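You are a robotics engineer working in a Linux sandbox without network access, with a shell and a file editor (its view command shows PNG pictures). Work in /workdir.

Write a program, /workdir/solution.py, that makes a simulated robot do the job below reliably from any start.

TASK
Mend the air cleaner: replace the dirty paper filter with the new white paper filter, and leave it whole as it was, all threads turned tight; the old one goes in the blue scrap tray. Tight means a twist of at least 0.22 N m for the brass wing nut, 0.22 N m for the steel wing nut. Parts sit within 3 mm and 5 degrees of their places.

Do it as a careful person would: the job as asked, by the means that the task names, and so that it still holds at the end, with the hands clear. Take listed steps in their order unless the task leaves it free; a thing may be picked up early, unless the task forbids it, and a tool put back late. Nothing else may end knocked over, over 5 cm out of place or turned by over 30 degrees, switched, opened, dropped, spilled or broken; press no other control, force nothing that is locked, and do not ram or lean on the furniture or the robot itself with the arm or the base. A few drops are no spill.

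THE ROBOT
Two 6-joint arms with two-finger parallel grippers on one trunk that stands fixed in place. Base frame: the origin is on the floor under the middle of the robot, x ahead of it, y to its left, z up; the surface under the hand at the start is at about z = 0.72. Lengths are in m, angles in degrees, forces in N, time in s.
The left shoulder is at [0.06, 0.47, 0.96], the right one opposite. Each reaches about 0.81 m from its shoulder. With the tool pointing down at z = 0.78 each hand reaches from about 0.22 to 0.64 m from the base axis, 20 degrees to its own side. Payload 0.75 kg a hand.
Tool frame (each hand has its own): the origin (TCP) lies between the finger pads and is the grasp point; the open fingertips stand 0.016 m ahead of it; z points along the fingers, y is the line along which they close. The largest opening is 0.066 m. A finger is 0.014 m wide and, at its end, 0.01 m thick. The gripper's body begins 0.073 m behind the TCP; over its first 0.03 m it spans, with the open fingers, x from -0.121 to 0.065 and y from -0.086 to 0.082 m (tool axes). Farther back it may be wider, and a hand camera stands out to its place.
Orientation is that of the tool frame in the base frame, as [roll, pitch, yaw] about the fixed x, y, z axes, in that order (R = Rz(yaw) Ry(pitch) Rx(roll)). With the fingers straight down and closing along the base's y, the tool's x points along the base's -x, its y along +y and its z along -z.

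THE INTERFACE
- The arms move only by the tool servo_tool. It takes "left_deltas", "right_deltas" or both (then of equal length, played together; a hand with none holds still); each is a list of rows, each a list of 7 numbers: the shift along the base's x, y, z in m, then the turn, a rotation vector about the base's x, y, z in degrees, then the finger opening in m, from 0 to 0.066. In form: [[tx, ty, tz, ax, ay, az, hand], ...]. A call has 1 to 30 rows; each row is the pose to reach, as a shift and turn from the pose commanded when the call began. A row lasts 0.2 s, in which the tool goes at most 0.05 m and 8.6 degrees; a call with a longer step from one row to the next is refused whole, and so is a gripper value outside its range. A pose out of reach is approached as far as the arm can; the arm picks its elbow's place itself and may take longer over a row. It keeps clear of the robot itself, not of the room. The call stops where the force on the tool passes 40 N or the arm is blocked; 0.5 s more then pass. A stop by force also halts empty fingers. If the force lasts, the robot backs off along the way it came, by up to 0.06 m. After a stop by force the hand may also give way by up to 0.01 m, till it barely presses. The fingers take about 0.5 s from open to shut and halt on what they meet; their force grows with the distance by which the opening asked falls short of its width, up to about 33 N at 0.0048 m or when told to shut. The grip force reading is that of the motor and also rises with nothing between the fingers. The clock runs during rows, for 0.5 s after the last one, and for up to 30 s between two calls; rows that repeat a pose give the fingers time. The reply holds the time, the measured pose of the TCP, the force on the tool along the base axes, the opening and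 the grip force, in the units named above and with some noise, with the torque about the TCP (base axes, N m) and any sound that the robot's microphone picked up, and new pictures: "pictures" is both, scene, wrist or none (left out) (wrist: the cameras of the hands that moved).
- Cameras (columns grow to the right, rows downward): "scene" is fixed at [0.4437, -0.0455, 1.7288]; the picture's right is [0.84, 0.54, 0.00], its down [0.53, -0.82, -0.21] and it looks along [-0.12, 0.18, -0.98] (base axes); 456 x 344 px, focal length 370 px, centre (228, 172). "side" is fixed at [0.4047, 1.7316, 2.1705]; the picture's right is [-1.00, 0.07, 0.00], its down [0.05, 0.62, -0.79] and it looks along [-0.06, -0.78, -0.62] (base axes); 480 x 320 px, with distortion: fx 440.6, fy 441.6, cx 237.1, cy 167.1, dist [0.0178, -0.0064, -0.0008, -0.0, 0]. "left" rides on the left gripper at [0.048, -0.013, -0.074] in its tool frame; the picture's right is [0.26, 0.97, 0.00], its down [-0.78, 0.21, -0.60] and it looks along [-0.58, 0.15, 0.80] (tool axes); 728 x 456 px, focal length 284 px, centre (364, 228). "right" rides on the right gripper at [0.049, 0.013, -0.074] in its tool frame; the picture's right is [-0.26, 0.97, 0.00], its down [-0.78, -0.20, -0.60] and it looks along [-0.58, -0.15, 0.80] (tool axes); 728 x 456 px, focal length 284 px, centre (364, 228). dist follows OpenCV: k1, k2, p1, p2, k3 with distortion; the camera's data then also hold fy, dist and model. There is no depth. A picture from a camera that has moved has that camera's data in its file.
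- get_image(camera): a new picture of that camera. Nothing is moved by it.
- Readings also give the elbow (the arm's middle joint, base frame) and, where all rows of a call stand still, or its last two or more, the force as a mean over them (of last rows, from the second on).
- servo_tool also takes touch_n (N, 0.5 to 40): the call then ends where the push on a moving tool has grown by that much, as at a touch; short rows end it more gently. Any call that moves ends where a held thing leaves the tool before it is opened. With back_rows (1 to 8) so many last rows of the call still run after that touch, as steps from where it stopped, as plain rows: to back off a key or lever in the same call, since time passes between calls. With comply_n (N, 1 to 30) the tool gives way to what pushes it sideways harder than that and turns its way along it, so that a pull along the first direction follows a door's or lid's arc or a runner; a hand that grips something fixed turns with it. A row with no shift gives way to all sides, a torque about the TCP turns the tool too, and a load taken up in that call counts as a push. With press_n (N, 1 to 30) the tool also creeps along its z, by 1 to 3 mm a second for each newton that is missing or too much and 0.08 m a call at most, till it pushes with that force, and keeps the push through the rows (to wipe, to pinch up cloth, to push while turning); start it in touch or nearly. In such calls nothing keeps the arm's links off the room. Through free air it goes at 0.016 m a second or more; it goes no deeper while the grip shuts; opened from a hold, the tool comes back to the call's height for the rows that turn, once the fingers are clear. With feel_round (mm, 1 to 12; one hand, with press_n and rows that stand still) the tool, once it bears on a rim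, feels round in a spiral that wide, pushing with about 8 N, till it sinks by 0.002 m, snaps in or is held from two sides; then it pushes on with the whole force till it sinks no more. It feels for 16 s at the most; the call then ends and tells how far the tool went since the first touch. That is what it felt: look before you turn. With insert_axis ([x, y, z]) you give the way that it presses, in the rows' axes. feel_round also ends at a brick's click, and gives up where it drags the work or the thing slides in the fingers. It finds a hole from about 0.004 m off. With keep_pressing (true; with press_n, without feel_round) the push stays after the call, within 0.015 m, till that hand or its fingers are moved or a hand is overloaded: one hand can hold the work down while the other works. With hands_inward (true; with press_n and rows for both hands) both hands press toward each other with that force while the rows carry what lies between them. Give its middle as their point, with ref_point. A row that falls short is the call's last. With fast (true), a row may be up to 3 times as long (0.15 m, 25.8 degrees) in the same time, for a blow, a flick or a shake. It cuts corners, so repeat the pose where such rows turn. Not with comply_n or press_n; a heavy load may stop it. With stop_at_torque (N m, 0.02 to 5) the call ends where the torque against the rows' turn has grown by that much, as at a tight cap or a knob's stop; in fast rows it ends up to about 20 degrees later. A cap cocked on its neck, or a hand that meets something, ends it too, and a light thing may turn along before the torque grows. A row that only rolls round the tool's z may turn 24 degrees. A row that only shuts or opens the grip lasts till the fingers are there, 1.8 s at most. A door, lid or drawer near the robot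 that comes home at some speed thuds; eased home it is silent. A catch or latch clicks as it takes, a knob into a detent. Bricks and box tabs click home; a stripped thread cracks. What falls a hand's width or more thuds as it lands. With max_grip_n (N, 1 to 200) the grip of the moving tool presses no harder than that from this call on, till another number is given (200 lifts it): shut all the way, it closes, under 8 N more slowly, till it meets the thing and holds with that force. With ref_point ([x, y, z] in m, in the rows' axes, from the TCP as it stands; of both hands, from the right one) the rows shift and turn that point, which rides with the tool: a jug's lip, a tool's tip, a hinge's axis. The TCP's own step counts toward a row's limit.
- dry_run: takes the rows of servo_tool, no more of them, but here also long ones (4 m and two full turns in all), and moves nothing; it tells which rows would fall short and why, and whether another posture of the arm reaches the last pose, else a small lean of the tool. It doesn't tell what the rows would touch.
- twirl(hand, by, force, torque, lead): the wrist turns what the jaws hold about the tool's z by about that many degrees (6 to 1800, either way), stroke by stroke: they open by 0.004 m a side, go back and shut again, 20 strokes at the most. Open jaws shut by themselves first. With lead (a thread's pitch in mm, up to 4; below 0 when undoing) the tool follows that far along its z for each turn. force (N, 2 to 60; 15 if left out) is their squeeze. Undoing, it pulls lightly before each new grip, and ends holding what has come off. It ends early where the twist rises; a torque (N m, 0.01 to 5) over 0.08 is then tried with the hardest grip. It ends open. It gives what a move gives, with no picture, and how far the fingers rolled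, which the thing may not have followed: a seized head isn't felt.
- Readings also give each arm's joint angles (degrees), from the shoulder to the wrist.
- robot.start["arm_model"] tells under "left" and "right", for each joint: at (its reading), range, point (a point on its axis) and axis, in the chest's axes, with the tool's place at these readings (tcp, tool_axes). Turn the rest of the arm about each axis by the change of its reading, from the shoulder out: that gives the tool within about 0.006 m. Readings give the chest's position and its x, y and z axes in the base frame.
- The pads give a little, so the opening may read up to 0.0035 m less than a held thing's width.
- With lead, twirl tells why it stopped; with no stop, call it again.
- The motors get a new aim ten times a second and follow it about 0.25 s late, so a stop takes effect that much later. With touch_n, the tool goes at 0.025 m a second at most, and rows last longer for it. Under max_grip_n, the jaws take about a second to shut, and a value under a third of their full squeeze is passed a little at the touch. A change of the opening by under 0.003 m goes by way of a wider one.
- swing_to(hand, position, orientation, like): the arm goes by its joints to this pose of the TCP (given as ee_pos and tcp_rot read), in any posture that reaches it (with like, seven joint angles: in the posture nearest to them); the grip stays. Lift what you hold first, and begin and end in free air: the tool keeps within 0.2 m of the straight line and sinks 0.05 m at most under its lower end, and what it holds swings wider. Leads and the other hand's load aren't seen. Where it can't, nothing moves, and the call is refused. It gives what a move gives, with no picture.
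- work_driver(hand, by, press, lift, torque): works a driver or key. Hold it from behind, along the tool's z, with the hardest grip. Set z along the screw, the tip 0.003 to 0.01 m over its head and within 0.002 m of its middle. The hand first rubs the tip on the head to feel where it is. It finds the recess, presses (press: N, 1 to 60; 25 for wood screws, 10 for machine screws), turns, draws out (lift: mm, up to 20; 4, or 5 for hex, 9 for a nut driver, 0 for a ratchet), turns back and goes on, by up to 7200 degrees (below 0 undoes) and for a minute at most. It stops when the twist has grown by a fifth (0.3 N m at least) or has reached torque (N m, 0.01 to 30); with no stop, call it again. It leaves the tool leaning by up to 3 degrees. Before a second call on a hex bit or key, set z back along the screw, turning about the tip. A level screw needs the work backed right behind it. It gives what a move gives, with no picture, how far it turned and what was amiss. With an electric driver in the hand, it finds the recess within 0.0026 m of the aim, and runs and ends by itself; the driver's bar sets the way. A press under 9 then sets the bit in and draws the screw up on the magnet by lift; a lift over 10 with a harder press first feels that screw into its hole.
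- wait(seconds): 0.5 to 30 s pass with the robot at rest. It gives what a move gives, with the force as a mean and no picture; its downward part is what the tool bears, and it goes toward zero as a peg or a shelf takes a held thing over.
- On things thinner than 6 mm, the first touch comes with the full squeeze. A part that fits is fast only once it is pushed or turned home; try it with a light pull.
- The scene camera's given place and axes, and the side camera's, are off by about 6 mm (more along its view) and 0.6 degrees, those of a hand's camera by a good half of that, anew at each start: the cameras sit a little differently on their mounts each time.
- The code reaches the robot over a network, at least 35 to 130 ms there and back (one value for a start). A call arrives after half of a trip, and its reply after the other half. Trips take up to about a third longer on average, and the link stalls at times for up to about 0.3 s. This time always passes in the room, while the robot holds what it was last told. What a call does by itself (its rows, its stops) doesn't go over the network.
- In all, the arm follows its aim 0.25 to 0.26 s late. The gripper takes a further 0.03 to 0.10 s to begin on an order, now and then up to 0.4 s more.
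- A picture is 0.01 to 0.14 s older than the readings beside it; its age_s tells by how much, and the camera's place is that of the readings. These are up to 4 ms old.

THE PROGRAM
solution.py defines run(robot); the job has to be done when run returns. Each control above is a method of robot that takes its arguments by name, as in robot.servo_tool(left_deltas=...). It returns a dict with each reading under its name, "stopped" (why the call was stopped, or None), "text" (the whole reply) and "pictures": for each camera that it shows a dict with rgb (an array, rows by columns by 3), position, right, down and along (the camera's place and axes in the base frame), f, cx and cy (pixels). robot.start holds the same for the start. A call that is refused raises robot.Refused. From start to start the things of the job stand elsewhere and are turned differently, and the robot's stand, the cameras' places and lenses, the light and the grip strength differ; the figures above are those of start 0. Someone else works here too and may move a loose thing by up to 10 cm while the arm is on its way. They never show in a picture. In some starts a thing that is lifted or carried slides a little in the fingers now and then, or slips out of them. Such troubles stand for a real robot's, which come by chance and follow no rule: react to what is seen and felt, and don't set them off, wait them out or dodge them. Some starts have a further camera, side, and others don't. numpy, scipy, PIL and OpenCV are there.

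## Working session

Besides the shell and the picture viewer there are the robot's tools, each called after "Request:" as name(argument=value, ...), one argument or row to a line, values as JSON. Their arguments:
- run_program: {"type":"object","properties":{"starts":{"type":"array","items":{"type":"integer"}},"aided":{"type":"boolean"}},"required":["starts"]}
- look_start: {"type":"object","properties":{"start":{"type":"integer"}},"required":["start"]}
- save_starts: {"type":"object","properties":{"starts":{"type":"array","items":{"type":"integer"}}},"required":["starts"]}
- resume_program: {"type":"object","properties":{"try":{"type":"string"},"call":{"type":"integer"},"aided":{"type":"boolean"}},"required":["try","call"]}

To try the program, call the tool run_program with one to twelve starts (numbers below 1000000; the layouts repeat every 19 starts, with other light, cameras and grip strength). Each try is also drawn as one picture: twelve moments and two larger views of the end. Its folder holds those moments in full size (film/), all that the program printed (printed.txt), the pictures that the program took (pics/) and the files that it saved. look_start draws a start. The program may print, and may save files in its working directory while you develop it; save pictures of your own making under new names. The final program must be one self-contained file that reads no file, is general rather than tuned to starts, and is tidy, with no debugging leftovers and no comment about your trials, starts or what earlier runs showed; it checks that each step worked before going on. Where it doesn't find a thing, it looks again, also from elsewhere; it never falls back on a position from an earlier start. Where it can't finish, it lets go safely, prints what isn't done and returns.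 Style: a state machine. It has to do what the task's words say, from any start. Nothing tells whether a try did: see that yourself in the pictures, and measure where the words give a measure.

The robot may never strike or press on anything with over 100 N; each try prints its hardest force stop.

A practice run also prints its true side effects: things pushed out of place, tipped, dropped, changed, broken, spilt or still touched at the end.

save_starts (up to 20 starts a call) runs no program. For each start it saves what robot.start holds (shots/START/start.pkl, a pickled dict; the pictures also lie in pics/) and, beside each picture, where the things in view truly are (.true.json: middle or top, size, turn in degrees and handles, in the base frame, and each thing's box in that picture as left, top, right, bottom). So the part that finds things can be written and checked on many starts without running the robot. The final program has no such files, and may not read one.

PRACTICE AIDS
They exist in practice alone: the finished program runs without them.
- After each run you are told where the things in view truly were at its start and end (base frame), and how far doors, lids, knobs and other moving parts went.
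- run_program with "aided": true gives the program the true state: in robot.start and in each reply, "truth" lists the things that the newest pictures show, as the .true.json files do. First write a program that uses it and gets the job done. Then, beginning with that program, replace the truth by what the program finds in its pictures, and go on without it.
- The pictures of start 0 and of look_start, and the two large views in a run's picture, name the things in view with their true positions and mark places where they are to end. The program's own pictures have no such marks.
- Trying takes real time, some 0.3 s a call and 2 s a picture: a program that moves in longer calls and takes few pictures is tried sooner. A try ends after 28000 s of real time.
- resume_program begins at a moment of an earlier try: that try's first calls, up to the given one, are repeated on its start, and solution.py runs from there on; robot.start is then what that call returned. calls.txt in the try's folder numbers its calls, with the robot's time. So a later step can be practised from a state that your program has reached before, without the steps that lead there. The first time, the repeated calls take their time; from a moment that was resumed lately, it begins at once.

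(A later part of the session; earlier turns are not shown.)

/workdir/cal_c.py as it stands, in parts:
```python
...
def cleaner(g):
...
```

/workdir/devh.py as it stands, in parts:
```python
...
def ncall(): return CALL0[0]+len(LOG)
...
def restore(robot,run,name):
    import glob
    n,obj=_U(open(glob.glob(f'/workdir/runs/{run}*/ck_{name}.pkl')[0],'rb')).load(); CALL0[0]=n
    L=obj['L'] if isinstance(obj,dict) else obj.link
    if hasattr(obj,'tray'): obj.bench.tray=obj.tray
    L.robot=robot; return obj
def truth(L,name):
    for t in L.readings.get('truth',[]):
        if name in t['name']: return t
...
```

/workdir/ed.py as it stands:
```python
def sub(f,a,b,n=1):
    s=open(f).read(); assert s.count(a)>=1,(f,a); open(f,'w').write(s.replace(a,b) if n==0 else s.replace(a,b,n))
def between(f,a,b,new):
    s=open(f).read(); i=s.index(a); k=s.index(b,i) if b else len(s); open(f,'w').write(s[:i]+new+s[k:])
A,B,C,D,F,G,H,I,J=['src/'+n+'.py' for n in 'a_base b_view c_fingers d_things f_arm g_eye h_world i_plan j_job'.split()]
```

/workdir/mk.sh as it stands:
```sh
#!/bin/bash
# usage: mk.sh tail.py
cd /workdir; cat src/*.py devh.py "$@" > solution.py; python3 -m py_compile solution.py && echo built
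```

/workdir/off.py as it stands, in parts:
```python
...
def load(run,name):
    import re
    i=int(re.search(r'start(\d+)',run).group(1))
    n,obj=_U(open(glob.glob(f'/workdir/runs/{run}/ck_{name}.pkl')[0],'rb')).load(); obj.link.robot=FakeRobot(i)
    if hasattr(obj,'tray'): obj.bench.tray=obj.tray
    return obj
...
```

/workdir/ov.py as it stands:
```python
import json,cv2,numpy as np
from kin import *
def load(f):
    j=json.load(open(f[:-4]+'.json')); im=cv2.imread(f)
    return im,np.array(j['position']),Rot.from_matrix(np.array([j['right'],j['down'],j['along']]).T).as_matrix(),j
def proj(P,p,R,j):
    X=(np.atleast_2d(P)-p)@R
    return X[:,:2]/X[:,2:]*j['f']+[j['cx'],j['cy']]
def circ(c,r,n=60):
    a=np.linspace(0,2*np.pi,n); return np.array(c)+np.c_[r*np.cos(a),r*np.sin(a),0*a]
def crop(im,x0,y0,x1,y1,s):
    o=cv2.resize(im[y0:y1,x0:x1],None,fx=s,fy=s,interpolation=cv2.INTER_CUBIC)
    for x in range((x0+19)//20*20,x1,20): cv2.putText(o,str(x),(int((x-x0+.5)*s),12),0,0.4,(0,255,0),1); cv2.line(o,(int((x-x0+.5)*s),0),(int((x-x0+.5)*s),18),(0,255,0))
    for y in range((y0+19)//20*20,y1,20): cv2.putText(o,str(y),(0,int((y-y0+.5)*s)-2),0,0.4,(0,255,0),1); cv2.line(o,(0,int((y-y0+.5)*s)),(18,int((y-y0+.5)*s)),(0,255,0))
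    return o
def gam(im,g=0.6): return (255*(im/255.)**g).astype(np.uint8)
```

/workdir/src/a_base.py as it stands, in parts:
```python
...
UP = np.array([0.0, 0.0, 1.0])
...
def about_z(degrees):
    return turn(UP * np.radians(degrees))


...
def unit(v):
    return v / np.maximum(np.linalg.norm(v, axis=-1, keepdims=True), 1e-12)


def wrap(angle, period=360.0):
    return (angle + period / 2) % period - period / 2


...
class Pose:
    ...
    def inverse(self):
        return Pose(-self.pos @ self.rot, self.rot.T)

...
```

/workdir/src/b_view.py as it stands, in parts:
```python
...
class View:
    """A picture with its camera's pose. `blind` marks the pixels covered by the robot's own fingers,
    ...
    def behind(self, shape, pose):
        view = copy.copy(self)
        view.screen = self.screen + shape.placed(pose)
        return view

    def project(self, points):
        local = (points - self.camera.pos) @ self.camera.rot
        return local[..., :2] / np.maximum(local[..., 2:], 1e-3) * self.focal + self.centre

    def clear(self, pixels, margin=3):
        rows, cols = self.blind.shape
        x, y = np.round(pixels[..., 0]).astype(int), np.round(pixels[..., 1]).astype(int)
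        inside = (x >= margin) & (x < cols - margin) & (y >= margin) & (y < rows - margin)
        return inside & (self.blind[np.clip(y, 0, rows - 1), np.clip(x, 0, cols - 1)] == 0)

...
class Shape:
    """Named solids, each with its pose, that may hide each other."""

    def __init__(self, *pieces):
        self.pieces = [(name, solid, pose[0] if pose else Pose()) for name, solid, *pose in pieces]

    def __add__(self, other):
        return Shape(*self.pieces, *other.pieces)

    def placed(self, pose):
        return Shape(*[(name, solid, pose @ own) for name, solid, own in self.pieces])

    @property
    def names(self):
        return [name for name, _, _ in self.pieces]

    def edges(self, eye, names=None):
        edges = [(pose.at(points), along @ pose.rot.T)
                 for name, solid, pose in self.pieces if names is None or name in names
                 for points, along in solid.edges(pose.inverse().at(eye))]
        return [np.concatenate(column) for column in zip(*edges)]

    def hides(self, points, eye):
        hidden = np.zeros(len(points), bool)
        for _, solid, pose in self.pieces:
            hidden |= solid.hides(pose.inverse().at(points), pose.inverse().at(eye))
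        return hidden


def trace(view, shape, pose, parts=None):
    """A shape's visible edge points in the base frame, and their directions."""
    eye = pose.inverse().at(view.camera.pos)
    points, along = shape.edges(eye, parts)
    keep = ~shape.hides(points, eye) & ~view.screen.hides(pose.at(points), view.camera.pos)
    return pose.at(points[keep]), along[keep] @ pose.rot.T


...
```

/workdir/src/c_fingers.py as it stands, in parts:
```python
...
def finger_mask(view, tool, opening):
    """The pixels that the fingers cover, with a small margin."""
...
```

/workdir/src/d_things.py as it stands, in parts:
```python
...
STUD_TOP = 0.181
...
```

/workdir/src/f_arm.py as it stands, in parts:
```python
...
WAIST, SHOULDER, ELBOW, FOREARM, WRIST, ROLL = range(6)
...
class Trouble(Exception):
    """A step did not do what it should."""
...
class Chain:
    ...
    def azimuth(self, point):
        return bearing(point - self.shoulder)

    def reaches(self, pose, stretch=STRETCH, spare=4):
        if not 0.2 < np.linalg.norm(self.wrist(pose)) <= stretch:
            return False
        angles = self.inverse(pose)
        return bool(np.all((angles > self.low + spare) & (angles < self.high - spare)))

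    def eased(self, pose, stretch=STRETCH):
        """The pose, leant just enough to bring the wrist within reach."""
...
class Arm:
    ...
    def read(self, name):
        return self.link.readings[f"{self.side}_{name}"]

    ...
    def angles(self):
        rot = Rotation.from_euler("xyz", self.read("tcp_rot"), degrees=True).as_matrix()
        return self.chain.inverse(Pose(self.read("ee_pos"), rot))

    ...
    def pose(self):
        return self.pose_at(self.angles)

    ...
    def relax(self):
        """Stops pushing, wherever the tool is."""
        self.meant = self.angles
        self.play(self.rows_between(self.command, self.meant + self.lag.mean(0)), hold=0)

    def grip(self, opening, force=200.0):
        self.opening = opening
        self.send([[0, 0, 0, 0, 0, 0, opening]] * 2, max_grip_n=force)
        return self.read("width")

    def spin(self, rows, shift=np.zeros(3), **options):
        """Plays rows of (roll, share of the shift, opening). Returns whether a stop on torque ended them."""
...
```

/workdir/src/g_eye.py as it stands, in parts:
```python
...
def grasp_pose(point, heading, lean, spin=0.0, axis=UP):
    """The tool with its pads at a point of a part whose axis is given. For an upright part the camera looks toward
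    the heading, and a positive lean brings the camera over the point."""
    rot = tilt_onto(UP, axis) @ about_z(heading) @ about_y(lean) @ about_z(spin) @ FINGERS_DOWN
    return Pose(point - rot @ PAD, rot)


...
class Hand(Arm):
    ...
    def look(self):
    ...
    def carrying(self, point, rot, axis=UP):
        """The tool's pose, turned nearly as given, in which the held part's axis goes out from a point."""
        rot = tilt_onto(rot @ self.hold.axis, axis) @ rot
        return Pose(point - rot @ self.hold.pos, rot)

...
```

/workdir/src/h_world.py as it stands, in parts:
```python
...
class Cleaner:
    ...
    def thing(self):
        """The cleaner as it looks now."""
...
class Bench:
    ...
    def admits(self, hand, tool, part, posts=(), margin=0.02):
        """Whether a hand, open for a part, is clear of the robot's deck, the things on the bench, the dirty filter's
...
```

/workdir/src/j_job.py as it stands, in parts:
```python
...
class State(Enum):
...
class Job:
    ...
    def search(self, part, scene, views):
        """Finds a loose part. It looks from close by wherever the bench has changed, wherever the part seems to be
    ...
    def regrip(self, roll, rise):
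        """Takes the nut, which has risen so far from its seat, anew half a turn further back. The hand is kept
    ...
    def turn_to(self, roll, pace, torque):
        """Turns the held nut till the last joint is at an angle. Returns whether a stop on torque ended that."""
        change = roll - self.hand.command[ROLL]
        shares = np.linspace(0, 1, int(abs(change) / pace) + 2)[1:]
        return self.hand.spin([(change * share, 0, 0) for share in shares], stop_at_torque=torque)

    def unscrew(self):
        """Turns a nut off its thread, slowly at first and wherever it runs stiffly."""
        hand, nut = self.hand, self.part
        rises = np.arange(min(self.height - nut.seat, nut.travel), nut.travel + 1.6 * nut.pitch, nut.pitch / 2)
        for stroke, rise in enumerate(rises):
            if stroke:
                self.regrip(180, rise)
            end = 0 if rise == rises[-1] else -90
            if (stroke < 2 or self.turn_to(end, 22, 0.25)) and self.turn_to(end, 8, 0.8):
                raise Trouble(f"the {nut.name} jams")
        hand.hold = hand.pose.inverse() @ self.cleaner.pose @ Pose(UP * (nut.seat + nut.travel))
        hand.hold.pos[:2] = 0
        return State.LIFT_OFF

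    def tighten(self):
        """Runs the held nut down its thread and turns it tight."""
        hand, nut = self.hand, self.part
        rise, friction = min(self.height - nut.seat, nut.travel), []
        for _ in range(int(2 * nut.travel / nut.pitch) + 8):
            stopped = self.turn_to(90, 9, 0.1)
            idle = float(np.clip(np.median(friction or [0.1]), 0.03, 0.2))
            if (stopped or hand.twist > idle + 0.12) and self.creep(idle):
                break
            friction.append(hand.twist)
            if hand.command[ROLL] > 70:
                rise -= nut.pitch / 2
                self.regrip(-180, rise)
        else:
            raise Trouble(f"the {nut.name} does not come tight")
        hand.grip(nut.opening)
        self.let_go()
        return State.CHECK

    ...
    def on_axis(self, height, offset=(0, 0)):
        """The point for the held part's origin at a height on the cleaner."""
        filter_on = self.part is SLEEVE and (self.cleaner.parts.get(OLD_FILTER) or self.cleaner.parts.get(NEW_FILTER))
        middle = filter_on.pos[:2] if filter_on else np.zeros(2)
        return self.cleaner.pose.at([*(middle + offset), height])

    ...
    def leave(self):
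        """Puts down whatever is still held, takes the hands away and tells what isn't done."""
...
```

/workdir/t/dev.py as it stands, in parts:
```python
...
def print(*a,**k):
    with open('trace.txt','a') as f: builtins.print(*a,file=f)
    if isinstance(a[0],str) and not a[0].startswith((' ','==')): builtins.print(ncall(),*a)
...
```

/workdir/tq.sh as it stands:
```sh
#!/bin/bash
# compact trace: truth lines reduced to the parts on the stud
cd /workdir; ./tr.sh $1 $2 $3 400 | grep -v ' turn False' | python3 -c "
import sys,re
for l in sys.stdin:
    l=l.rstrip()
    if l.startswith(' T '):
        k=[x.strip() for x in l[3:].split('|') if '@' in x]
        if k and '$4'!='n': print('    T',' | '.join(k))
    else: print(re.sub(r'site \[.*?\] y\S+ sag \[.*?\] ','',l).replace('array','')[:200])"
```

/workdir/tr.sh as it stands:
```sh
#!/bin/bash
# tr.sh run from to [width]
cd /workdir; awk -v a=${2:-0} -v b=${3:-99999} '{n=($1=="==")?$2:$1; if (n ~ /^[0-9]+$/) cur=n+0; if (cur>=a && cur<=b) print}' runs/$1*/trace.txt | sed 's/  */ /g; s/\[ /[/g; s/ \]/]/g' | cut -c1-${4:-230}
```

View /workdir/tmp/a.png

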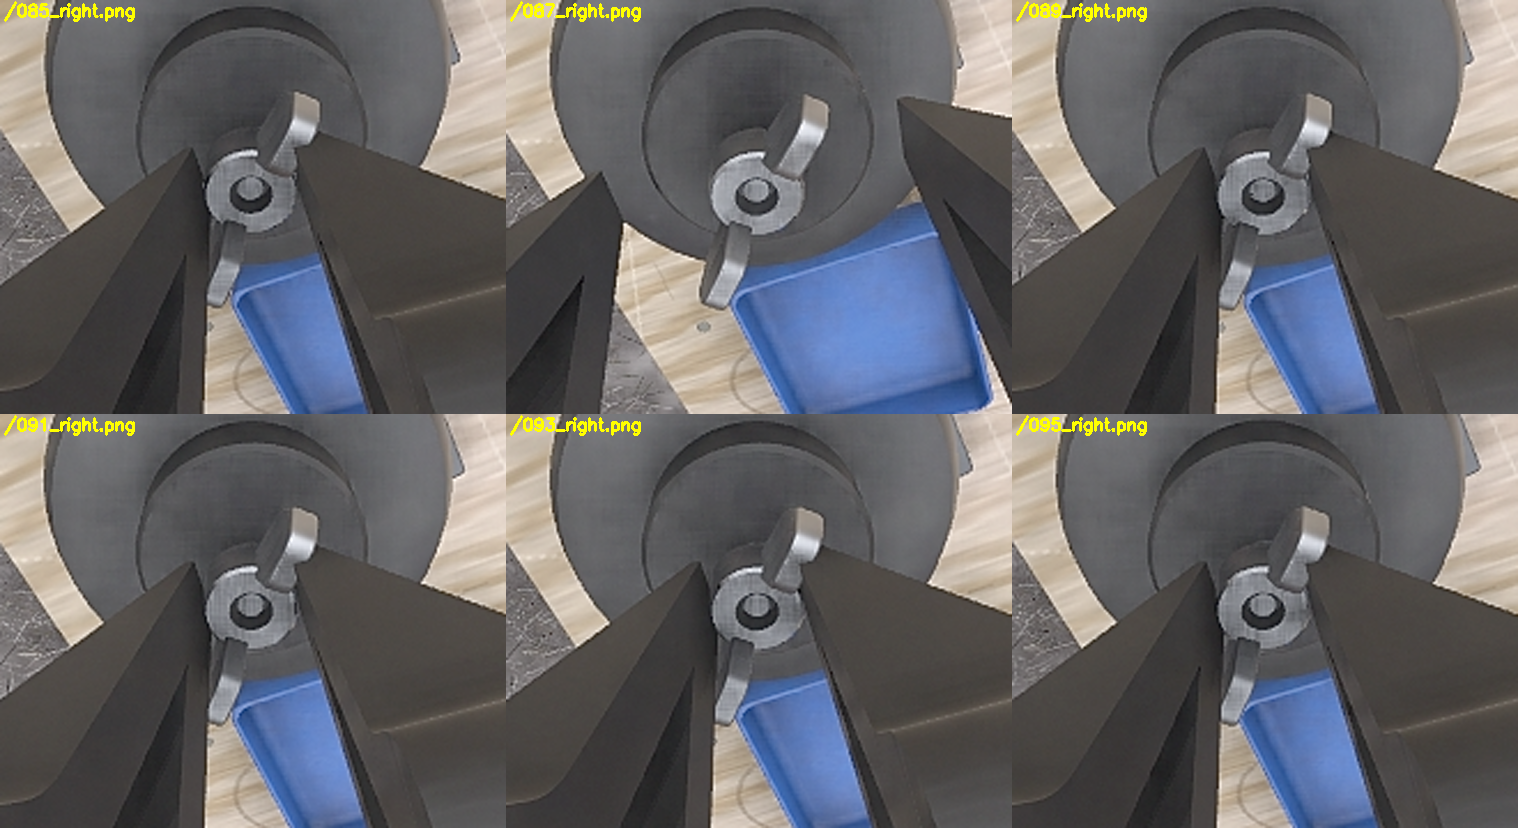

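```bash
cd /workdir && cat > /tmp/tail.py <<'E'
def run(robot):
    job=restore(robot,'043_start147','61_RECOVER'); _JOB[0]=job
    h=job.hand; L=job.link; L.readings.update(robot.start)
    h.command[ROLL]=h.angles[ROLL]
    def st(tag):
        h.look(); t=truth(L,'steel'); b=truth(L,'cleaner base'); c=truth(L,'cover')
        print(' ',ncall(),tag,t['centre'],t['yaw'],t['tilt'],t['foot_top_z'],'base',b and (b['centre'],b['yaw'],b['tilt']),'cover',c['centre'],c['yaw'],h.read('ee_pos'),h.read('tcp_rot'),h.read('width'),h.read('moment'))
    print(' ',robot.start['text'])
    st('jam')
    h.relax(); st('relaxed')
    for i in range(2):
        r=job.turn_to(h.command[ROLL]-20,4,0.3); st(f'undo {r}')
    h.grip(0.046); h.relax(); st('open')
    h.spin([(-15*k,0,0.046) for k in (1,2)]); h.grip(0); st('shut')
    r=job.turn_to(h.command[ROLL]-20,4,0.3); st(f'undo {r}')
    r=job.turn_to(h.command[ROLL]+50,4,0.3); st(f'do up {r}')
    for i in range(3):
        r=job.turn_to(h.command[ROLL]-40,4,0.3); st(f'undo {r}')
E
./mk.sh t/dev.py /tmp/tail.py
```

```text
built
```

Request:
resume_program(
  try="043_start147",
  call=61,
  aided=true,
)

```text
start 147: the program ran to its end; ended at 179 s after 23 calls; force stops 0; side effects: ac outer nut is still touched; picture: runs/045_start147/film.png
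truly, at the start (base frame, m): white paper filter middle [0.472, 0.217, 0.75], turned -150.0 degrees; air cleaner cover middle [0.455, -0.05, 0.837], turned -90.0 degrees; steel wing nut middle [0.455, -0.05, 0.897], turned -90.0 degrees; scrap top [0.45, -0.25, 0.724], turned -90.0 degrees; air cleaner base middle [0.455, -0.05, 0.81], turned -90.0 degrees; blue scrap tray middle [0.45, -0.25, 0.735], turned -90.0 degrees
truly, at the end (base frame, m): white paper filter middle [0.472, 0.217, 0.75], turned -150.0 degrees; air cleaner cover middle [0.457, -0.05, 0.837], turned -84.0 degrees; steel wing nut middle [0.456, -0.05, 0.903], turned -159.0 degrees; scrap top [0.45, -0.25, 0.724], turned -90.0 degrees; air cleaner base middle [0.456, -0.051, 0.81], turned -83.0 degrees; blue scrap tray middle [0.45, -0.25, 0.735], turned -90.0 degrees
```

```bash
cd /workdir && cat runs/045_start147/trace.txt | cut -c1-400
```

```text
  time_s: 156.0
left_ee_pos: [0.2795, 0.5498, 1.0463]
left_tcp_rot: [-179.8, -0.8, -180.0]
left_contact_force: [-0.6, 0.6, -0.4]
left_moment: [0.0, -0.04, 0.03]
left_width: 0.0659
left_gripper_force: 0.2
left_joint angles: [-20.0, -23.1, 0.0, 115.6, 0.0, 88.3, -20.0]
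left_elbow: [0.0007, 0.4457, 1.2626]
right_ee_pos: [0.4557, -0.051, 0.916]
right_tcp_rot: [-179.6, -3.2, 84.9]
right_contact_force: [-0.7, 0.4, 0.7]
right_moment: [0.12, -0.17, -0.46]
right_width: 0.0144
right_gripper_force: 30.8
right_joint angles: [45.8, 50.2, 0.0, 38.0, 2.4, 89.5, 140.8]
right_elbow: [0.246, -0.273, 1.1087]
right joints allow a turn about the tool's z of: [30.0, -310.0]
chest position: [-0.0, 0.0001, 0.9599]
chest axes: [[1.0, 0.0, 0.0001], [0.0, 1.0, 0.0], [-0.0001, 0.0, 1.0]]
stopped in row 4 (right hand): the torque grew by the amount asked; the commanded pose is now the measured one
  62 jam [0.456, -0.051, 0.903] 45.0 0 [0.894, 0.912] base ([0.456, -0.051, 0.81], -83.0, 0) cover [0.457, -0.05, 0.837] -84.0 [0.4557, -0.051, 0.916] [-179.6, -3.2, 84.9] 0.0144 [0.12, -0.17, -0.46]
  64 relaxed [0.456, -0.051, 0.903] 45.0 0 [0.894, 0.912] base ([0.456, -0.051, 0.81], -83.0, 0) cover [0.457, -0.05, 0.837] -84.0 [0.4557, -0.051, 0.916] [-179.6, -3.2, 84.8] 0.0144 [-0.3, 0.3, -0.51]
 65 turn True roll 141.2 tw -0.43 w 0.0144 at [  0.8  -1.  194.8] F [-16.2, -15.4, -2.5]
  66 undo True [0.456, -0.051, 0.904] 49.0 1 [0.894, 0.913] base ([0.456, -0.051, 0.81], -83.0, 0) cover [0.457, -0.05, 0.837] -84.0 [0.4555, -0.0512, 0.9161] [-179.4, -3.6, 84.5] 0.0144 [0.24, -0.29, -0.43]
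 67 turn False roll 120.3 tw -0.03 w 0.0131 at [  1.5  -0.3 198.9] F [5.1, 5.3, 4.6]
  68 undo False [0.456, -0.05, 0.907] 77.0 2 [0.898, 0.916] base ([0.456, -0.051, 0.81], -83.0, 0) cover [0.457, -0.05, 0.837] -84.0 [0.4562, -0.0505, 0.9202] [179.0, -3.5, 105.5] 0.0131 [-0.16, 0.29, -0.03]
 69 grip (0.046,) w 0.0461 f 0.0
  71 open [0.456, -0.05, 0.903] 77.0 0 [0.894, 0.912] base ([0.456, -0.051, 0.81], -83.0, 0) cover [0.457, -0.05, 0.837] -84.0 [0.4562, -0.05, 0.9176] [178.9, -3.6, 106.3] 0.0461 [-0.03, 0.08, -0.03]
 73 grip (0,) w 0.0127 f 30.7
  74 shut [0.456, -0.05, 0.903] 108.0 1 [0.894, 0.912] base ([0.456, -0.051, 0.81], -83.0, 0) cover [0.457, -0.05, 0.837] -84.0 [0.4562, -0.051, 0.9168] [177.5, -2.4, 136.7] 0.0127 [0.21, -0.17, 0.03]
 75 turn False roll 69.7 tw -0.03 w 0.0127 at [  1.4  -0.7 196.5] F [1.7, 1.3, 0.8]
  76 undo False [0.456, -0.05, 0.904] 128.0 1 [0.895, 0.913] base ([0.456, -0.051, 0.81], -83.0, 0) cover [0.457, -0.05, 0.837] -84.0 [0.4561, -0.0509, 0.9178] [176.8, -1.5, 156.1] 0.0127 [-0.17, 0.22, -0.03]
 77 turn False roll 118.5 tw 0.06 w 0.0126 at [  1.2  -1.1 195.4] F [1.8, 1.7, 0.1]
  78 do up False [0.456, -0.051, 0.903] 81.0 0 [0.894, 0.912] base ([0.456, -0.051, 0.81], -83.0, 0) cover [0.457, -0.05, 0.837] -84.0 [0.4559, -0.0513, 0.9167] [179.2, -3.4, 107.2] 0.0126 [-0.16, 0.09, 0.06]
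 79 turn False roll 79.7 tw -0.05 w 0.0126 at [  1.5  -0.7 195.5] F [-4.9, -5.6, -0.4]
  80 undo False [0.456, -0.05, 0.903] 120.0 0 [0.894, 0.912] base ([0.456, -0.051, 0.81], -83.0, 0) cover [0.457, -0.05, 0.837] -84.0 [0.4562, -0.0509, 0.9168] [177.2, -2.0, 146.1] 0.0126 [0.1, -0.02, -0.05]
 81 turn False roll 39.2 tw -0.00 w 0.0126 at [  1.5  -0.7 195.5] F [-4.0, -3.5, 0.6]
  82 undo False [0.456, -0.05, 0.903] 161.0 0 [0.894, 0.912] base ([0.456, -0.051, 0.81], -83.0, 0) cover [0.457, -0.05, 0.837] -84.0 [0.4562, -0.0509, 0.9168] [176.4, 0.4, -173.5] 0.0126 [0.14, -0.06, 0.0]
 83 turn False roll -0.8 tw -0.03 w 0.0126 at [  1.4  -0.6 195.6] F [12.6, 13.2, 6.1]
  84 undo False [0.456, -0.05, 0.903] -159.0 1 [0.894, 0.912] base ([0.456, -0.051, 0.81], -83.0, 0) cover [0.457, -0.05, 0.837] -84.0 [0.4561, -0.0508, 0.9169] [177.5, 2.6, -133.5] 0.0126 [-0.15, 0.22, -0.03]
```

```bash
cd /workdir && cat > /tmp/tail.py <<'E'
def run(robot):
    job=restore(robot,'043_start147','61_RECOVER'); _JOB[0]=job
    h=job.hand; L=job.link; L.readings.update(robot.start)
    h.command[ROLL]=h.angles[ROLL]
    def st(tag):
        h.look(); t=truth(L,'steel'); b=truth(L,'cleaner base'); c=truth(L,'cover')
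        print(' ',ncall(),tag,t['centre'],t['yaw'],t['tilt'],t['foot_top_z'],'base',b and (b['centre'],b['yaw'],b['tilt']),h.read('ee_pos'),h.read('tcp_rot'),h.read('width'),h.read('moment'))
    st('jam')
    for k in range(2):
        r=job.turn_to(h.command[ROLL]+25,8,0.3); st(f'back {r}')
        r=job.turn_to(h.command[ROLL]-60,8,0.25); st(f'undo {r}')
        if not r: return
    for k in range(2):
        h.relax()
        r=job.turn_to(h.command[ROLL]+25,8,0.3); st(f'relaxed back {r}')
        r=job.turn_to(h.command[ROLL]-60,8,0.25); st(f'undo {r}')
        if not r: return
E
./mk.sh t/dev.py /tmp/tail.py
```

```text
built
```

Request:
resume_program(
  try="043_start147",
  call=61,
  aided=true,
)

```text
start 147: the program ran to its end; ended at 160 s after 5 calls; force stops 0; side effects: ac outer nut is still touched; picture: runs/046_start147/film.png
truly, at the start (base frame, m): white paper filter middle [0.472, 0.217, 0.75], turned -150.0 degrees; air cleaner cover middle [0.455, -0.05, 0.837], turned -90.0 degrees; steel wing nut middle [0.455, -0.05, 0.897], turned -90.0 degrees; scrap top [0.45, -0.25, 0.724], turned -90.0 degrees; air cleaner base middle [0.455, -0.05, 0.81], turned -90.0 degrees; blue scrap tray middle [0.45, -0.25, 0.735], turned -90.0 degrees
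truly, at the end (base frame, m): white paper filter middle [0.472, 0.217, 0.75], turned -150.0 degrees; air cleaner cover middle [0.457, -0.05, 0.837], turned -84.0 degrees; steel wing nut middle [0.456, -0.05, 0.906], turned 93.0 degrees; scrap top [0.45, -0.25, 0.724], turned -90.0 degrees; air cleaner base middle [0.456, -0.051, 0.81], turned -83.0 degrees; blue scrap tray middle [0.45, -0.25, 0.735], turned -90.0 degrees
```

```bash
cd /workdir && cat runs/046_start147/trace.txt | cut -c1-400
```

```text
  62 jam [0.456, -0.051, 0.903] 45.0 0 [0.894, 0.912] base ([0.456, -0.051, 0.81], -83.0, 0) [0.4557, -0.051, 0.916] [-179.6, -3.2, 84.9] 0.0144 [0.12, -0.17, -0.46]
 63 turn False roll 164.1 tw 0.01 w 0.013 at [  1.   -1.3 194.8] F [7.9, 7.0, 3.0]
  64 back False [0.456, -0.051, 0.903] 34.0 0 [0.894, 0.912] base ([0.456, -0.051, 0.81], -83.0, 0) [0.4557, -0.0515, 0.9161] [-178.4, -2.7, 61.7] 0.013 [-0.12, 0.2, 0.01]
 65 turn False roll 105.3 tw -0.06 w 0.013 at [  1.1  -0.6 197.6] F [-7.8, -8.4, -2.3]
  66 undo False [0.456, -0.05, 0.906] 93.0 1 [0.897, 0.915] base ([0.456, -0.051, 0.81], -83.0, 0) [0.4558, -0.0508, 0.9189] [178.3, -2.8, 120.6] 0.013 [0.22, -0.1, -0.06]
```

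```bash
cd /workdir && cat > t/rise.py <<'E'
exec(open('/workdir/off.py').read())
R=[]
for d in sorted(glob.glob('runs/0[34]*_start*')):
    if d[5:8] not in ('031','039','040','043'): continue
    L=pickle.load(open(d+'/log.pkl','rb')); prev=None; seq=0
    for i,(name,k,o) in enumerate(L):
        if name=='servo_tool' and k.get('stop_at_torque') in (0.25,0.8) and o:
            side='left' if 'left_deltas' in k else 'right'
            dz=(o[side+'_ee_pos'][2]-L[i-1][2][side+'_ee_pos'][2])*1000
            left=0
            for j in range(i+1,min(i+40,len(L))):
                left+=L[j][1].get('stop_at_torque') in (0.25,0.8)
            R.append((dz,d[5:],i+1,left))
a=np.array([r[0] for r in R]); l=np.array([r[3] for r in R])
print(len(a),np.percentile(a[l>5],[0,1,50,99,100]),np.percentile(a[l<=5],[0,1,50,99,100]))
print([ (round(r[0],1),)+r[1:] for r in sorted(R,reverse=True)[:14]])
E
python3 t/rise.py; ./tq.sh 043_start146 318 350; grep -o 'base \[.*' runs/043_start150/trace.txt | uniq -c | head -20
```

```text
987 [-0.4 -0.1  0.4  0.9  1.8] [-1.1   -0.553  0.3    2.906  7.3  ]
[(7.3, '043_start147', 88, 0), (6.4, '043_start147', 324, 2), (4.2, '039_start71', 57, 3), (3.0, '039_start74', 257, 0), (2.8, '039_start72', 64, 1), (2.5, '039_start71', 272, 2), (2.4, '040_start90', 62, 2), (2.4, '039_start63', 247, 2), (2.2, '040_start94', 246, 3), (2.1, '043_start147', 328, 0), (2.1, '039_start57', 243, 1), (2.0, '040_start90', 60, 3), (1.9, '043_start72', 238, 2), (1.9, '043_start72', 61, 2)]
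 319 bench (([375.7, 140.6, 724.2]), 0) 1.0 T white [363 135] z0 t0 | base [0.428, -0.067] y-45.0
 321 bench (([376.2, 140.4, 724.1]), 0) 0.88 T white [363 135] z0 t0 | base [0.428, -0.067] y-45.0
 321 trim 0 rounds left [0.5 0.8 0.2]
 324 slide True off [2.1 -0.1 1.7] F [-5.8, 5.4, 5.0]
 326 trim 2 rounds left [1.5 0.2 0.2]
 327 grip (0, 16) w 0.0434 f 15.9
 330 hold [-31.8 -1. 52.4] ax [33.2 0.9] w 0.0434 H0.99/1 T white [367 133] z33 t0 | base [0.428, -0.067] y-45.0
== 330 PUT_ON new filter sim 652 real 1224
 332 inspect None HELD [-64. -89.1 204.] tilt [0.2 -0.2] hold [-31.7 -1.1 52.5] H0.97/1 0.53 0.53 0.52 0.61 0.55 0.35 0.4 0.51 0.47
PUT_ON: the cleaner is not where it was
== 333 RECOVER new filter sim 656 real 1241
== 333 PUT_ON new filter sim 656 real 1241
 335 inspect None HELD [-63.5 -89.1 203.2] tilt [0.3 -0.2] hold [-31.8 -1. 52.4] 0.45 0.39 0.35 0.42 .. 16 .. 0.49 0.55 0.49 0.5 0.57
PUT_ON: the cleaner is not where it was
== 336 RECOVER new filter sim 663 real 1257
== 336 SET_DOWN new filter sim 663 real 1257
 338 hold [-31.8 -1. 52.5] ax [33.2 0.9] w 0.0434 0.47 0.36 0.47 0.42 0.41 0.34 H0.99/1 T white [467 93] z51 t1 | base [0.428, -0.067] y-45.0
 342 slide True off [0.1 -0.1 -0.7] F [1.1, 0.0, 4.4] h 15.0
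 347 slide False off [2.2 -1.4 24.6] F [-9.1, 7.6, 10.5] h 8.3
 349 grip (0.066,) w 0.0659 f 0.2
     59 base [0.405, 0.0] y-90.0
     33 base [0.409, -0.003] y-93.0
      1 base [0.41, -0.006] y-94.0
```

```bash
cd /workdir && python3 vv.py 043_start146 332,335 2 - 1; ./tr.sh 043_start146 350 380 200 | grep -v '^ T'; grep -n 'base \[0.409' runs/043_start150/trace.txt | head -1;  grep -n 'base \[0.41,' runs/043_start150/trace.txt | head -1
```

```text
 351 bench (array([477.4, 97.7, 724.]), 0) 0.99 T white [468 90] z0 t0 | base [0.428, -0.067] y-45.0
== 351 CHOOSE new filter sim 685 real 1286
 plan left lean 35 take 107 [0.362 0.1393 0.7223] leave 113 [0.475 0.1 0.72]
== 351 SURVEY new filter sim 685 real 1286
 356 inspect ok site [428. -70.2 719.7] y-44.0 sag [-1.6 -2.1 0.] 0.86 0.86 0.86
 361 inspect ok site [431.8 -61.9 722.5] y-43.5 sag [4.3 -0.3 0.] 0.71 0.93 0.93 0.93
 366 loose right at [510. -50. 720.] None 0.46
 370 loose left at [470.2 97.6 720.] (array([467.3, 92.7, 720.1]), array([0.01, 0. , 1.])) 0.97
 370 search new filter (array([467.3, 92.7, 720.1]), array([0.01, 0. , 1.]), 0) T white [468 90] z0 t0 | base [0.428, -0.067] y-45.0
== 370 CHOOSE new filter sim 722 real 1344
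 plan left lean 40 take 112 [0.4673 0.0927 0.7231] leave 100 None
== 370 PICK_UP new filter sim 722 real 1345
 373 bench (array([476.3, 95.8, 724.3]), 0) 0.99 T white [468 90] z0 t0 | base [0.428, -0.067] y-45.0
 375 bench (array([478.3, 96.5, 724.5]), 0) 0.98 T white [468 90] z0 t0 | base [0.428, -0.067] y-45.0
 377 bench (array([478.8, 96.3, 724.9]), 0) 0.94 T white [468 90] z0 t0 | base [0.428, -0.067] y-45.0
 378 trim 1 rounds left [0.1 1. 0.9]
257:        T steel [550 148] z0 t0 y124.0 | brass@[0 0] z126 t0 y18.0 | cover [ 508 -300] z0 t0 | foam [ 371 -313] z0 t0 | dirty [ 400 -197] z4 t0 | white@[-1 -1] z66 t0 | base [0.409, -0.003] y-93.0
384:        T steel@[0 0] z168 t0 y-9.0 | cover@[1 0] z66 t0 | dirty [ 400 -197] z4 t0 | white@[0 0] z66 t0 | base [0.41, -0.006] y-94.0
```

View /workdir/tmp/a.png

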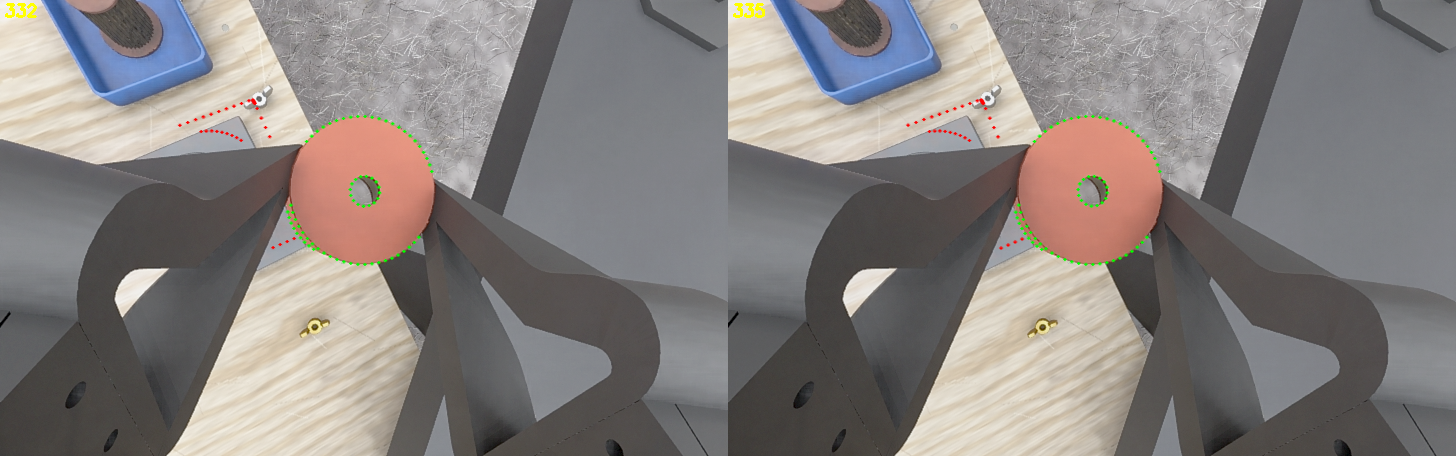

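```bash
cd /workdir && python3 - <<'E'
from ed import *
between(J,'    def unscrew(self):','    def tighten(self):','''    def undo_to(self, roll, torques):
        """Turns the held nut loose till the last joint is at an angle. Where it binds, it is turned back a little
        and tried again, slowly and with the next of some torques."""
        for torque in torques:
            if not self.turn_to(roll, 22 if torque < 0.3 else 8, torque):
                return
            self.hand.relax()
            self.turn_to(self.hand.command[ROLL] + 25, 8, 0.3)
        raise Trouble(f"the {self.part.name} jams")

    def unscrew(self):
        """Turns a nut off its thread. It is off after enough turns, or as soon as it rises with the hand."""
        hand, nut = self.hand, self.part
        rises = np.arange(min(self.height - nut.seat, nut.travel), nut.travel + 1.6 * nut.pitch, nut.pitch / 2)
        for rise in rises:
            if rise > rises[0]:
                self.regrip(180, rise)
            taken, may_be_tight = hand.pose.pos[2], rise < rises[0] + 0.7 * nut.pitch and rise < nut.travel / 2
            self.undo_to(0 if rise == rises[-1] else -90, (0.8, 0.8) if may_be_tight else (0.25, 0.3, 0.3, 0.5, 0.8))
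            if (lifted := hand.pose.pos[2] - taken) > 0.0028:
                break
        hand.hold = hand.pose.inverse() @ self.cleaner.pose @ Pose(UP * (nut.seat + nut.travel + lifted))
        hand.hold.pos[:2] = 0
        return State.LIFT_OFF

''')
sub(G,'''    @property
    def held(self):''','''    def would_see(self, tool, shape, pose):
        """How many points of a shape's edges would show past the fingers and the held part, with the tool at a pose."""
        view = View(self.link.robot.start["pictures"][self.side]).behind(self.part.shape, tool @ self.hold)
        view.camera = tool @ self.mount
        view.blind = finger_mask(view, tool, self.read("width"))
        return view.clear(view.project(trace(view, shape, pose)[0]), 15).sum()

    @property
    def held(self):''')
E
cat > t/aside2.py <<'E'
exec(open('/workdir/off.py').read())
import re
for d in sorted(glob.glob('runs/04[03]_start*')):
    for f in sorted(glob.glob(d+'/ck_*_PUT_ON.pkl'),key=lambda f:int(f.split('ck_')[1].split('_')[0])):
        name=f.split('ck_')[1][:-4]; job=load(d[5:],name); hand,part,plan=job.hand,job.part,job.plan
        if not part.is_round: continue
        rot = grasp_pose(np.zeros(3), plan.leave.heading, plan.lean).rot
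        aside = unit(rot[:, 1] * [1, 1, 0]) * 0.11
        aside *= np.sign(aside @ (hand.chain.shoulder - job.cleaner.pose.pos))
        out=[]
        for yaw in (0,-30,30,-60,60):
            want=hand.carrying(job.on_axis(STUD_TOP + 0.025) + about_z(yaw)@aside, rot); tool=hand.chain.eased(want)
            out.append(f"{hand.would_see(tool,job.cleaner.thing.shape,job.cleaner.pose):3d}{'' if hand.chain.reaches(tool,0.6) else 'R'}{'' if job.bench.admits(hand,tool,part) else 'A'}")
        n=int(name.split('_')[0]); T=open(d+'/trace.txt').read(); m=re.search(r'== %d PUT_ON.*\n(.*)'%n,T)
        print(d[5:],name[:3],part.name[:5],hand.side[0],plan.lean,round(wrap(plan.leave.heading-hand.chain.azimuth(job.cleaner.pose.pos)-180)),out,m[1].split('] H')[-1][:60])
E
python3 t/aside2.py
```

```text
040_start79 326 new f l 20 -25 ['241', '274', ' 74', '176', ' 69'] 0.97/1 0.93 0.94 0.94
040_start79 488 foam  l 20 -25 ['306', '386', ' 69', '228', '196'] 0.9/1 0.89 0.99 0.99 n0.9 b0.91
040_start79 548 cover l 20 -25 ['452', '501', '125', '432', ' 15'] 0.97/1 0.95 0.98 0.98 n0.93 b0.92 f0.96
040_start83 335 new f l 20 -25 ['225', '266', ' 62', '161', ' 74'] 0.95/1 0.9 0.9 0.9
040_start83 493 foam  l 20 -25 ['287', '328', ' 64', '172', '212'] 0.91/1 0.98 1.0 1.0 n0.98 b0.9
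040_start83 605 cover l 20 -25 ['403', '503', ' 55', '402', ' 13'] 0.98/1 0.96 0.98 0.98 n0.95 b0.9 f0.94
040_start84 326 new f l 20 -25 ['225', '279', ' 56', '180', ' 50'] 0.96/1 0.82 0.83 0.83
040_start84 475 foam  l 20 -25 ['288', '364', ' 58', '197', '175'] 0.89/1 0.99 1.0 1.0 n0.93 b0.9
040_start84 537 cover l 20 -25 ['423', '522', ' 51', '464', ' 16'] 0.99/1 0.97 0.98 0.98 n0.92 b0.92 f0.93
040_start87 355 new f l 20 -25 ['184', '227', ' 40', '144', '115'] 0.88/1 0.92 0.92 0.92
040_start87 514 foam  l 20 -25 ['205', '296', ' 56', '162', '227'] 0.94/1 0.99 0.99 0.99 n0.97 b0.92
040_start87 581 cover l 20 -25 ['275', '438', ' 19', '318', ' 46'] 0.93/1 0.95 0.99 0.99 n0.93 b0.93 f0.96
040_start87 692 cover l 20 -25 ['176', '416', ' 15', '360', ' 44'] 0.87/1 0.96 1.0 1.0 n0.93 b0.87 f0.92
040_start87 815 cover l 20 -25 ['249', '432', ' 18', '326', ' 30'] 0.95/1 0.96 0.99 0.99 n1.0 b0.86 f0.93
040_start87 847 cover l 20 -25 ['249', '413', ' 10', '303', ' 31'] 0.91/1 1.0 1.0 1.0 n1.0 b0.93 f0.93
040_start87 927 cover l 20 -25 ['245', '428', ' 16', '337', ' 47'] 0.93/1 0.96 0.98 0.98 n0.92 b0.92 f0.97
040_start89 481 new f l 35 -25 [' 67', '227', ' 29', '259', '162'] 1.0/1 1.0 1.0 1.0
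040_start89 666 foam  l 35 -25 ['112', '336', ' 59', '317', '370'] 0.89/1 1.0 1.0 1.0 n0.59! b0.0!
040_start89 729 cover l 46 -25 ['  3', '115', ' 15', '172', '240'] 0.92/2 1.0 1.0 1.0 n0.0! b0.0! f0.0!
040_start90 339 new f l 35 -25 [' 52', '223', ' 57', '239', '249'] 0.98/1 1.0 0.96 0.96
040_start90 491 foam  r 28 -25 [' 83', '284', '131', '329', '302'] 0.94/1 0.92 0.94 0.94 n0.44! b0.0!
040_start90 564 cover r 46 -25 [' 42', '  0', '307', '  0', '455'] 0.94/1 0.95 0.95 0.95 n1.0! b0.0! f0.8!
040_start90 666 cover r 20 -25 ['152', '305', '  0', '407', '353'] 0.94/1 0.7 0.72 0.71 0.94 0.99 0.98 0.98 n1.0 b0.0! f0.9!
040_start92 348 new f l 20 -25 ['222', '259', ' 47', '161', ' 52'] 0.93/1 0.87 0.87 0.87
040_start92 390 new f l 20 -25 ['224', '249', ' 58', '160', ' 52'] 0.95/1 0.87 0.87 0.87
040_start92 554 foam  l 20 -25 ['289', '329', ' 48', '170', '173'] 0.89/1 0.97 0.97 0.97 n0.96 b0.89
040_start92 626 cover l 20 -25 ['367', '515', ' 40', '423', ' 13'] 0.95/1 0.99 0.97 0.97 n0.97 b0.92 f0.91
040_start94 386 new f l 28 -25 ['145', '274', ' 29', '261', '155'] 0.94/1 0.93 0.91 0.91
040_start94 544 foam  l 28 -25 ['223', '380', ' 65', '333', '349'] 0.95/1 0.95 0.96 0.96 n0.94 b0.95
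040_start94 610 cover r 20 -25 ['163', '295', '  2', '389', '194'] 0.92/1 0.99 0.98 0.98 n0.89 b1.0 f1.0!
043_start139 332 new f l 28 -25 ['189', '273', ' 30', '248', '177'] 0.92/1 0.88 0.89 0.89
043_start139 470 foam  r 20 -25 ['260', '387', ' 54', '378', '175'] 0.92/1 0.91 0.97 0.97 n0.96 b0.86
043_start139 532 cover r 20 -25 ['198', '327', ' 10', '446', ' 78'] 0.9/1 0.96 0.99 0.99 n0.9 b0.72 f1.0
043_start142 336 new f l 20 -25 ['216', '243', ' 45', '162', ' 83'] 0.91/1 0.88 0.88 0.88
043_start142 502 foam  l 20 -25 ['269', '313', ' 57', '171', '231'] 0.96/1 0.92 0.98 0.98 n0.99 b0.9
043_start142 572 cover l 20 -25 ['316', '430', ' 35', '346', ' 22'] 0.95/1 0.92 0.99 0.99 n0.93 b0.92 f0.96
043_start146 330 new f l 35 -25 [' 31', '201', ' 37', '238', '211'] 0.97/1 0.53 0.53 0.52 0.61 0.55 0.35 0.4 0.51 0.47
043_start146 333 new f l 35 -25 [' 31', '204', ' 34', '236', '210']  335 inspect None site [432.  -76.3 716.3] y-45.3 sag [5.4 0
043_start146 386 new f l 40 -25 [' 20', '154', ' 34', '214', '201'] 0.99/1 1.0 1.0 1.0
043_start146 532 foam  r 20 -25 ['187', '342', ' 84', '293', '184'] 0.84/24 0.93 0.89 0.89 n0.94 b0.65
043_start146 593 cover l 46 -26 ['  3', '  6', ' 34', '102', '343'] 0.95/2 1.0 1.0 0.0 n0.0! b0.0! f0.0!
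043_start147 432 new f l 35 -25 [' 57', '220', ' 19', '262', '149'] 0.96/1 0.92 0.98 0.98
043_start147 639 foam  r 20 -25 ['221', '374', ' 89', '404', '221'] 0.93/1 0.97 0.98 0.98 n1.0 b0.86
043_start147 707 cover r 20 -25 ['178', '323', ' 13', '418', '311'] 0.93/1 0.96 0.96 0.96 n0.96 b0.73 f1.0!
043_start150 342 new f l 20 -25 ['182', '216', ' 42', '139', '209'] 0.96/1 0.81 0.86 0.86
043_start150 519 foam  r 20 -25 ['197', '324', ' 70', '284', '247'] 0.91/1 0.93 1.0 1.0 n0.98 b0.84
043_start150 589 cover r 20 -25 ['109', '271', '  0', '357', '313'] 0.94/1 0.95 0.99 0.99 n1.0 b0.0! f1.0!
043_start39 317 new f l 20 -45 ['234', '234', ' 63', '159', ' 75'] 0.93/1 0.83 0.84 0.84
043_start39 476 foam  l 20 -45 ['305', '366', ' 52', '218', '193'] 0.93/1 0.79 0.8 0.8 0.82 0.82 n0.96 b0.79
043_start39 537 cover l 20 -25 ['405', '495', ' 65', '410', ' 28'] 0.96/1 0.85 0.87 0.87 n0.94 b0.78 f0.98
043_start72 343 new f l 20 -25 ['214', '268', ' 30', '176', ' 72'] 0.97/1 0.87 0.9 0.9
043_start72 489 foam  l 20 -25 ['220', '321', ' 47', '179', '187'] 0.92/1 0.97 0.98 0.98 n0.96 b0.88
043_start72 556 cover l 20 -26 ['315', '473', ' 29', '383', ' 25'] 0.94/1 0.97 0.98 0.98 n0.92 b0.9 f0.95
043_start87 361 new f l 20 -25 ['215', '197', ' 55', '112', '102'] 0.99/1 0.94 0.94 0.94
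043_start87 522 foam  l 20 -25 ['175', '319', ' 62', '171', '237'] 0.94/1 0.97 0.98 0.98 n0.97 b0.88
043_start87 581 cover l 20 -25 ['284', '439', ' 18', '323', ' 50'] 0.94/1 0.95 0.99 0.99 n0.89 b0.96 f0.94
```

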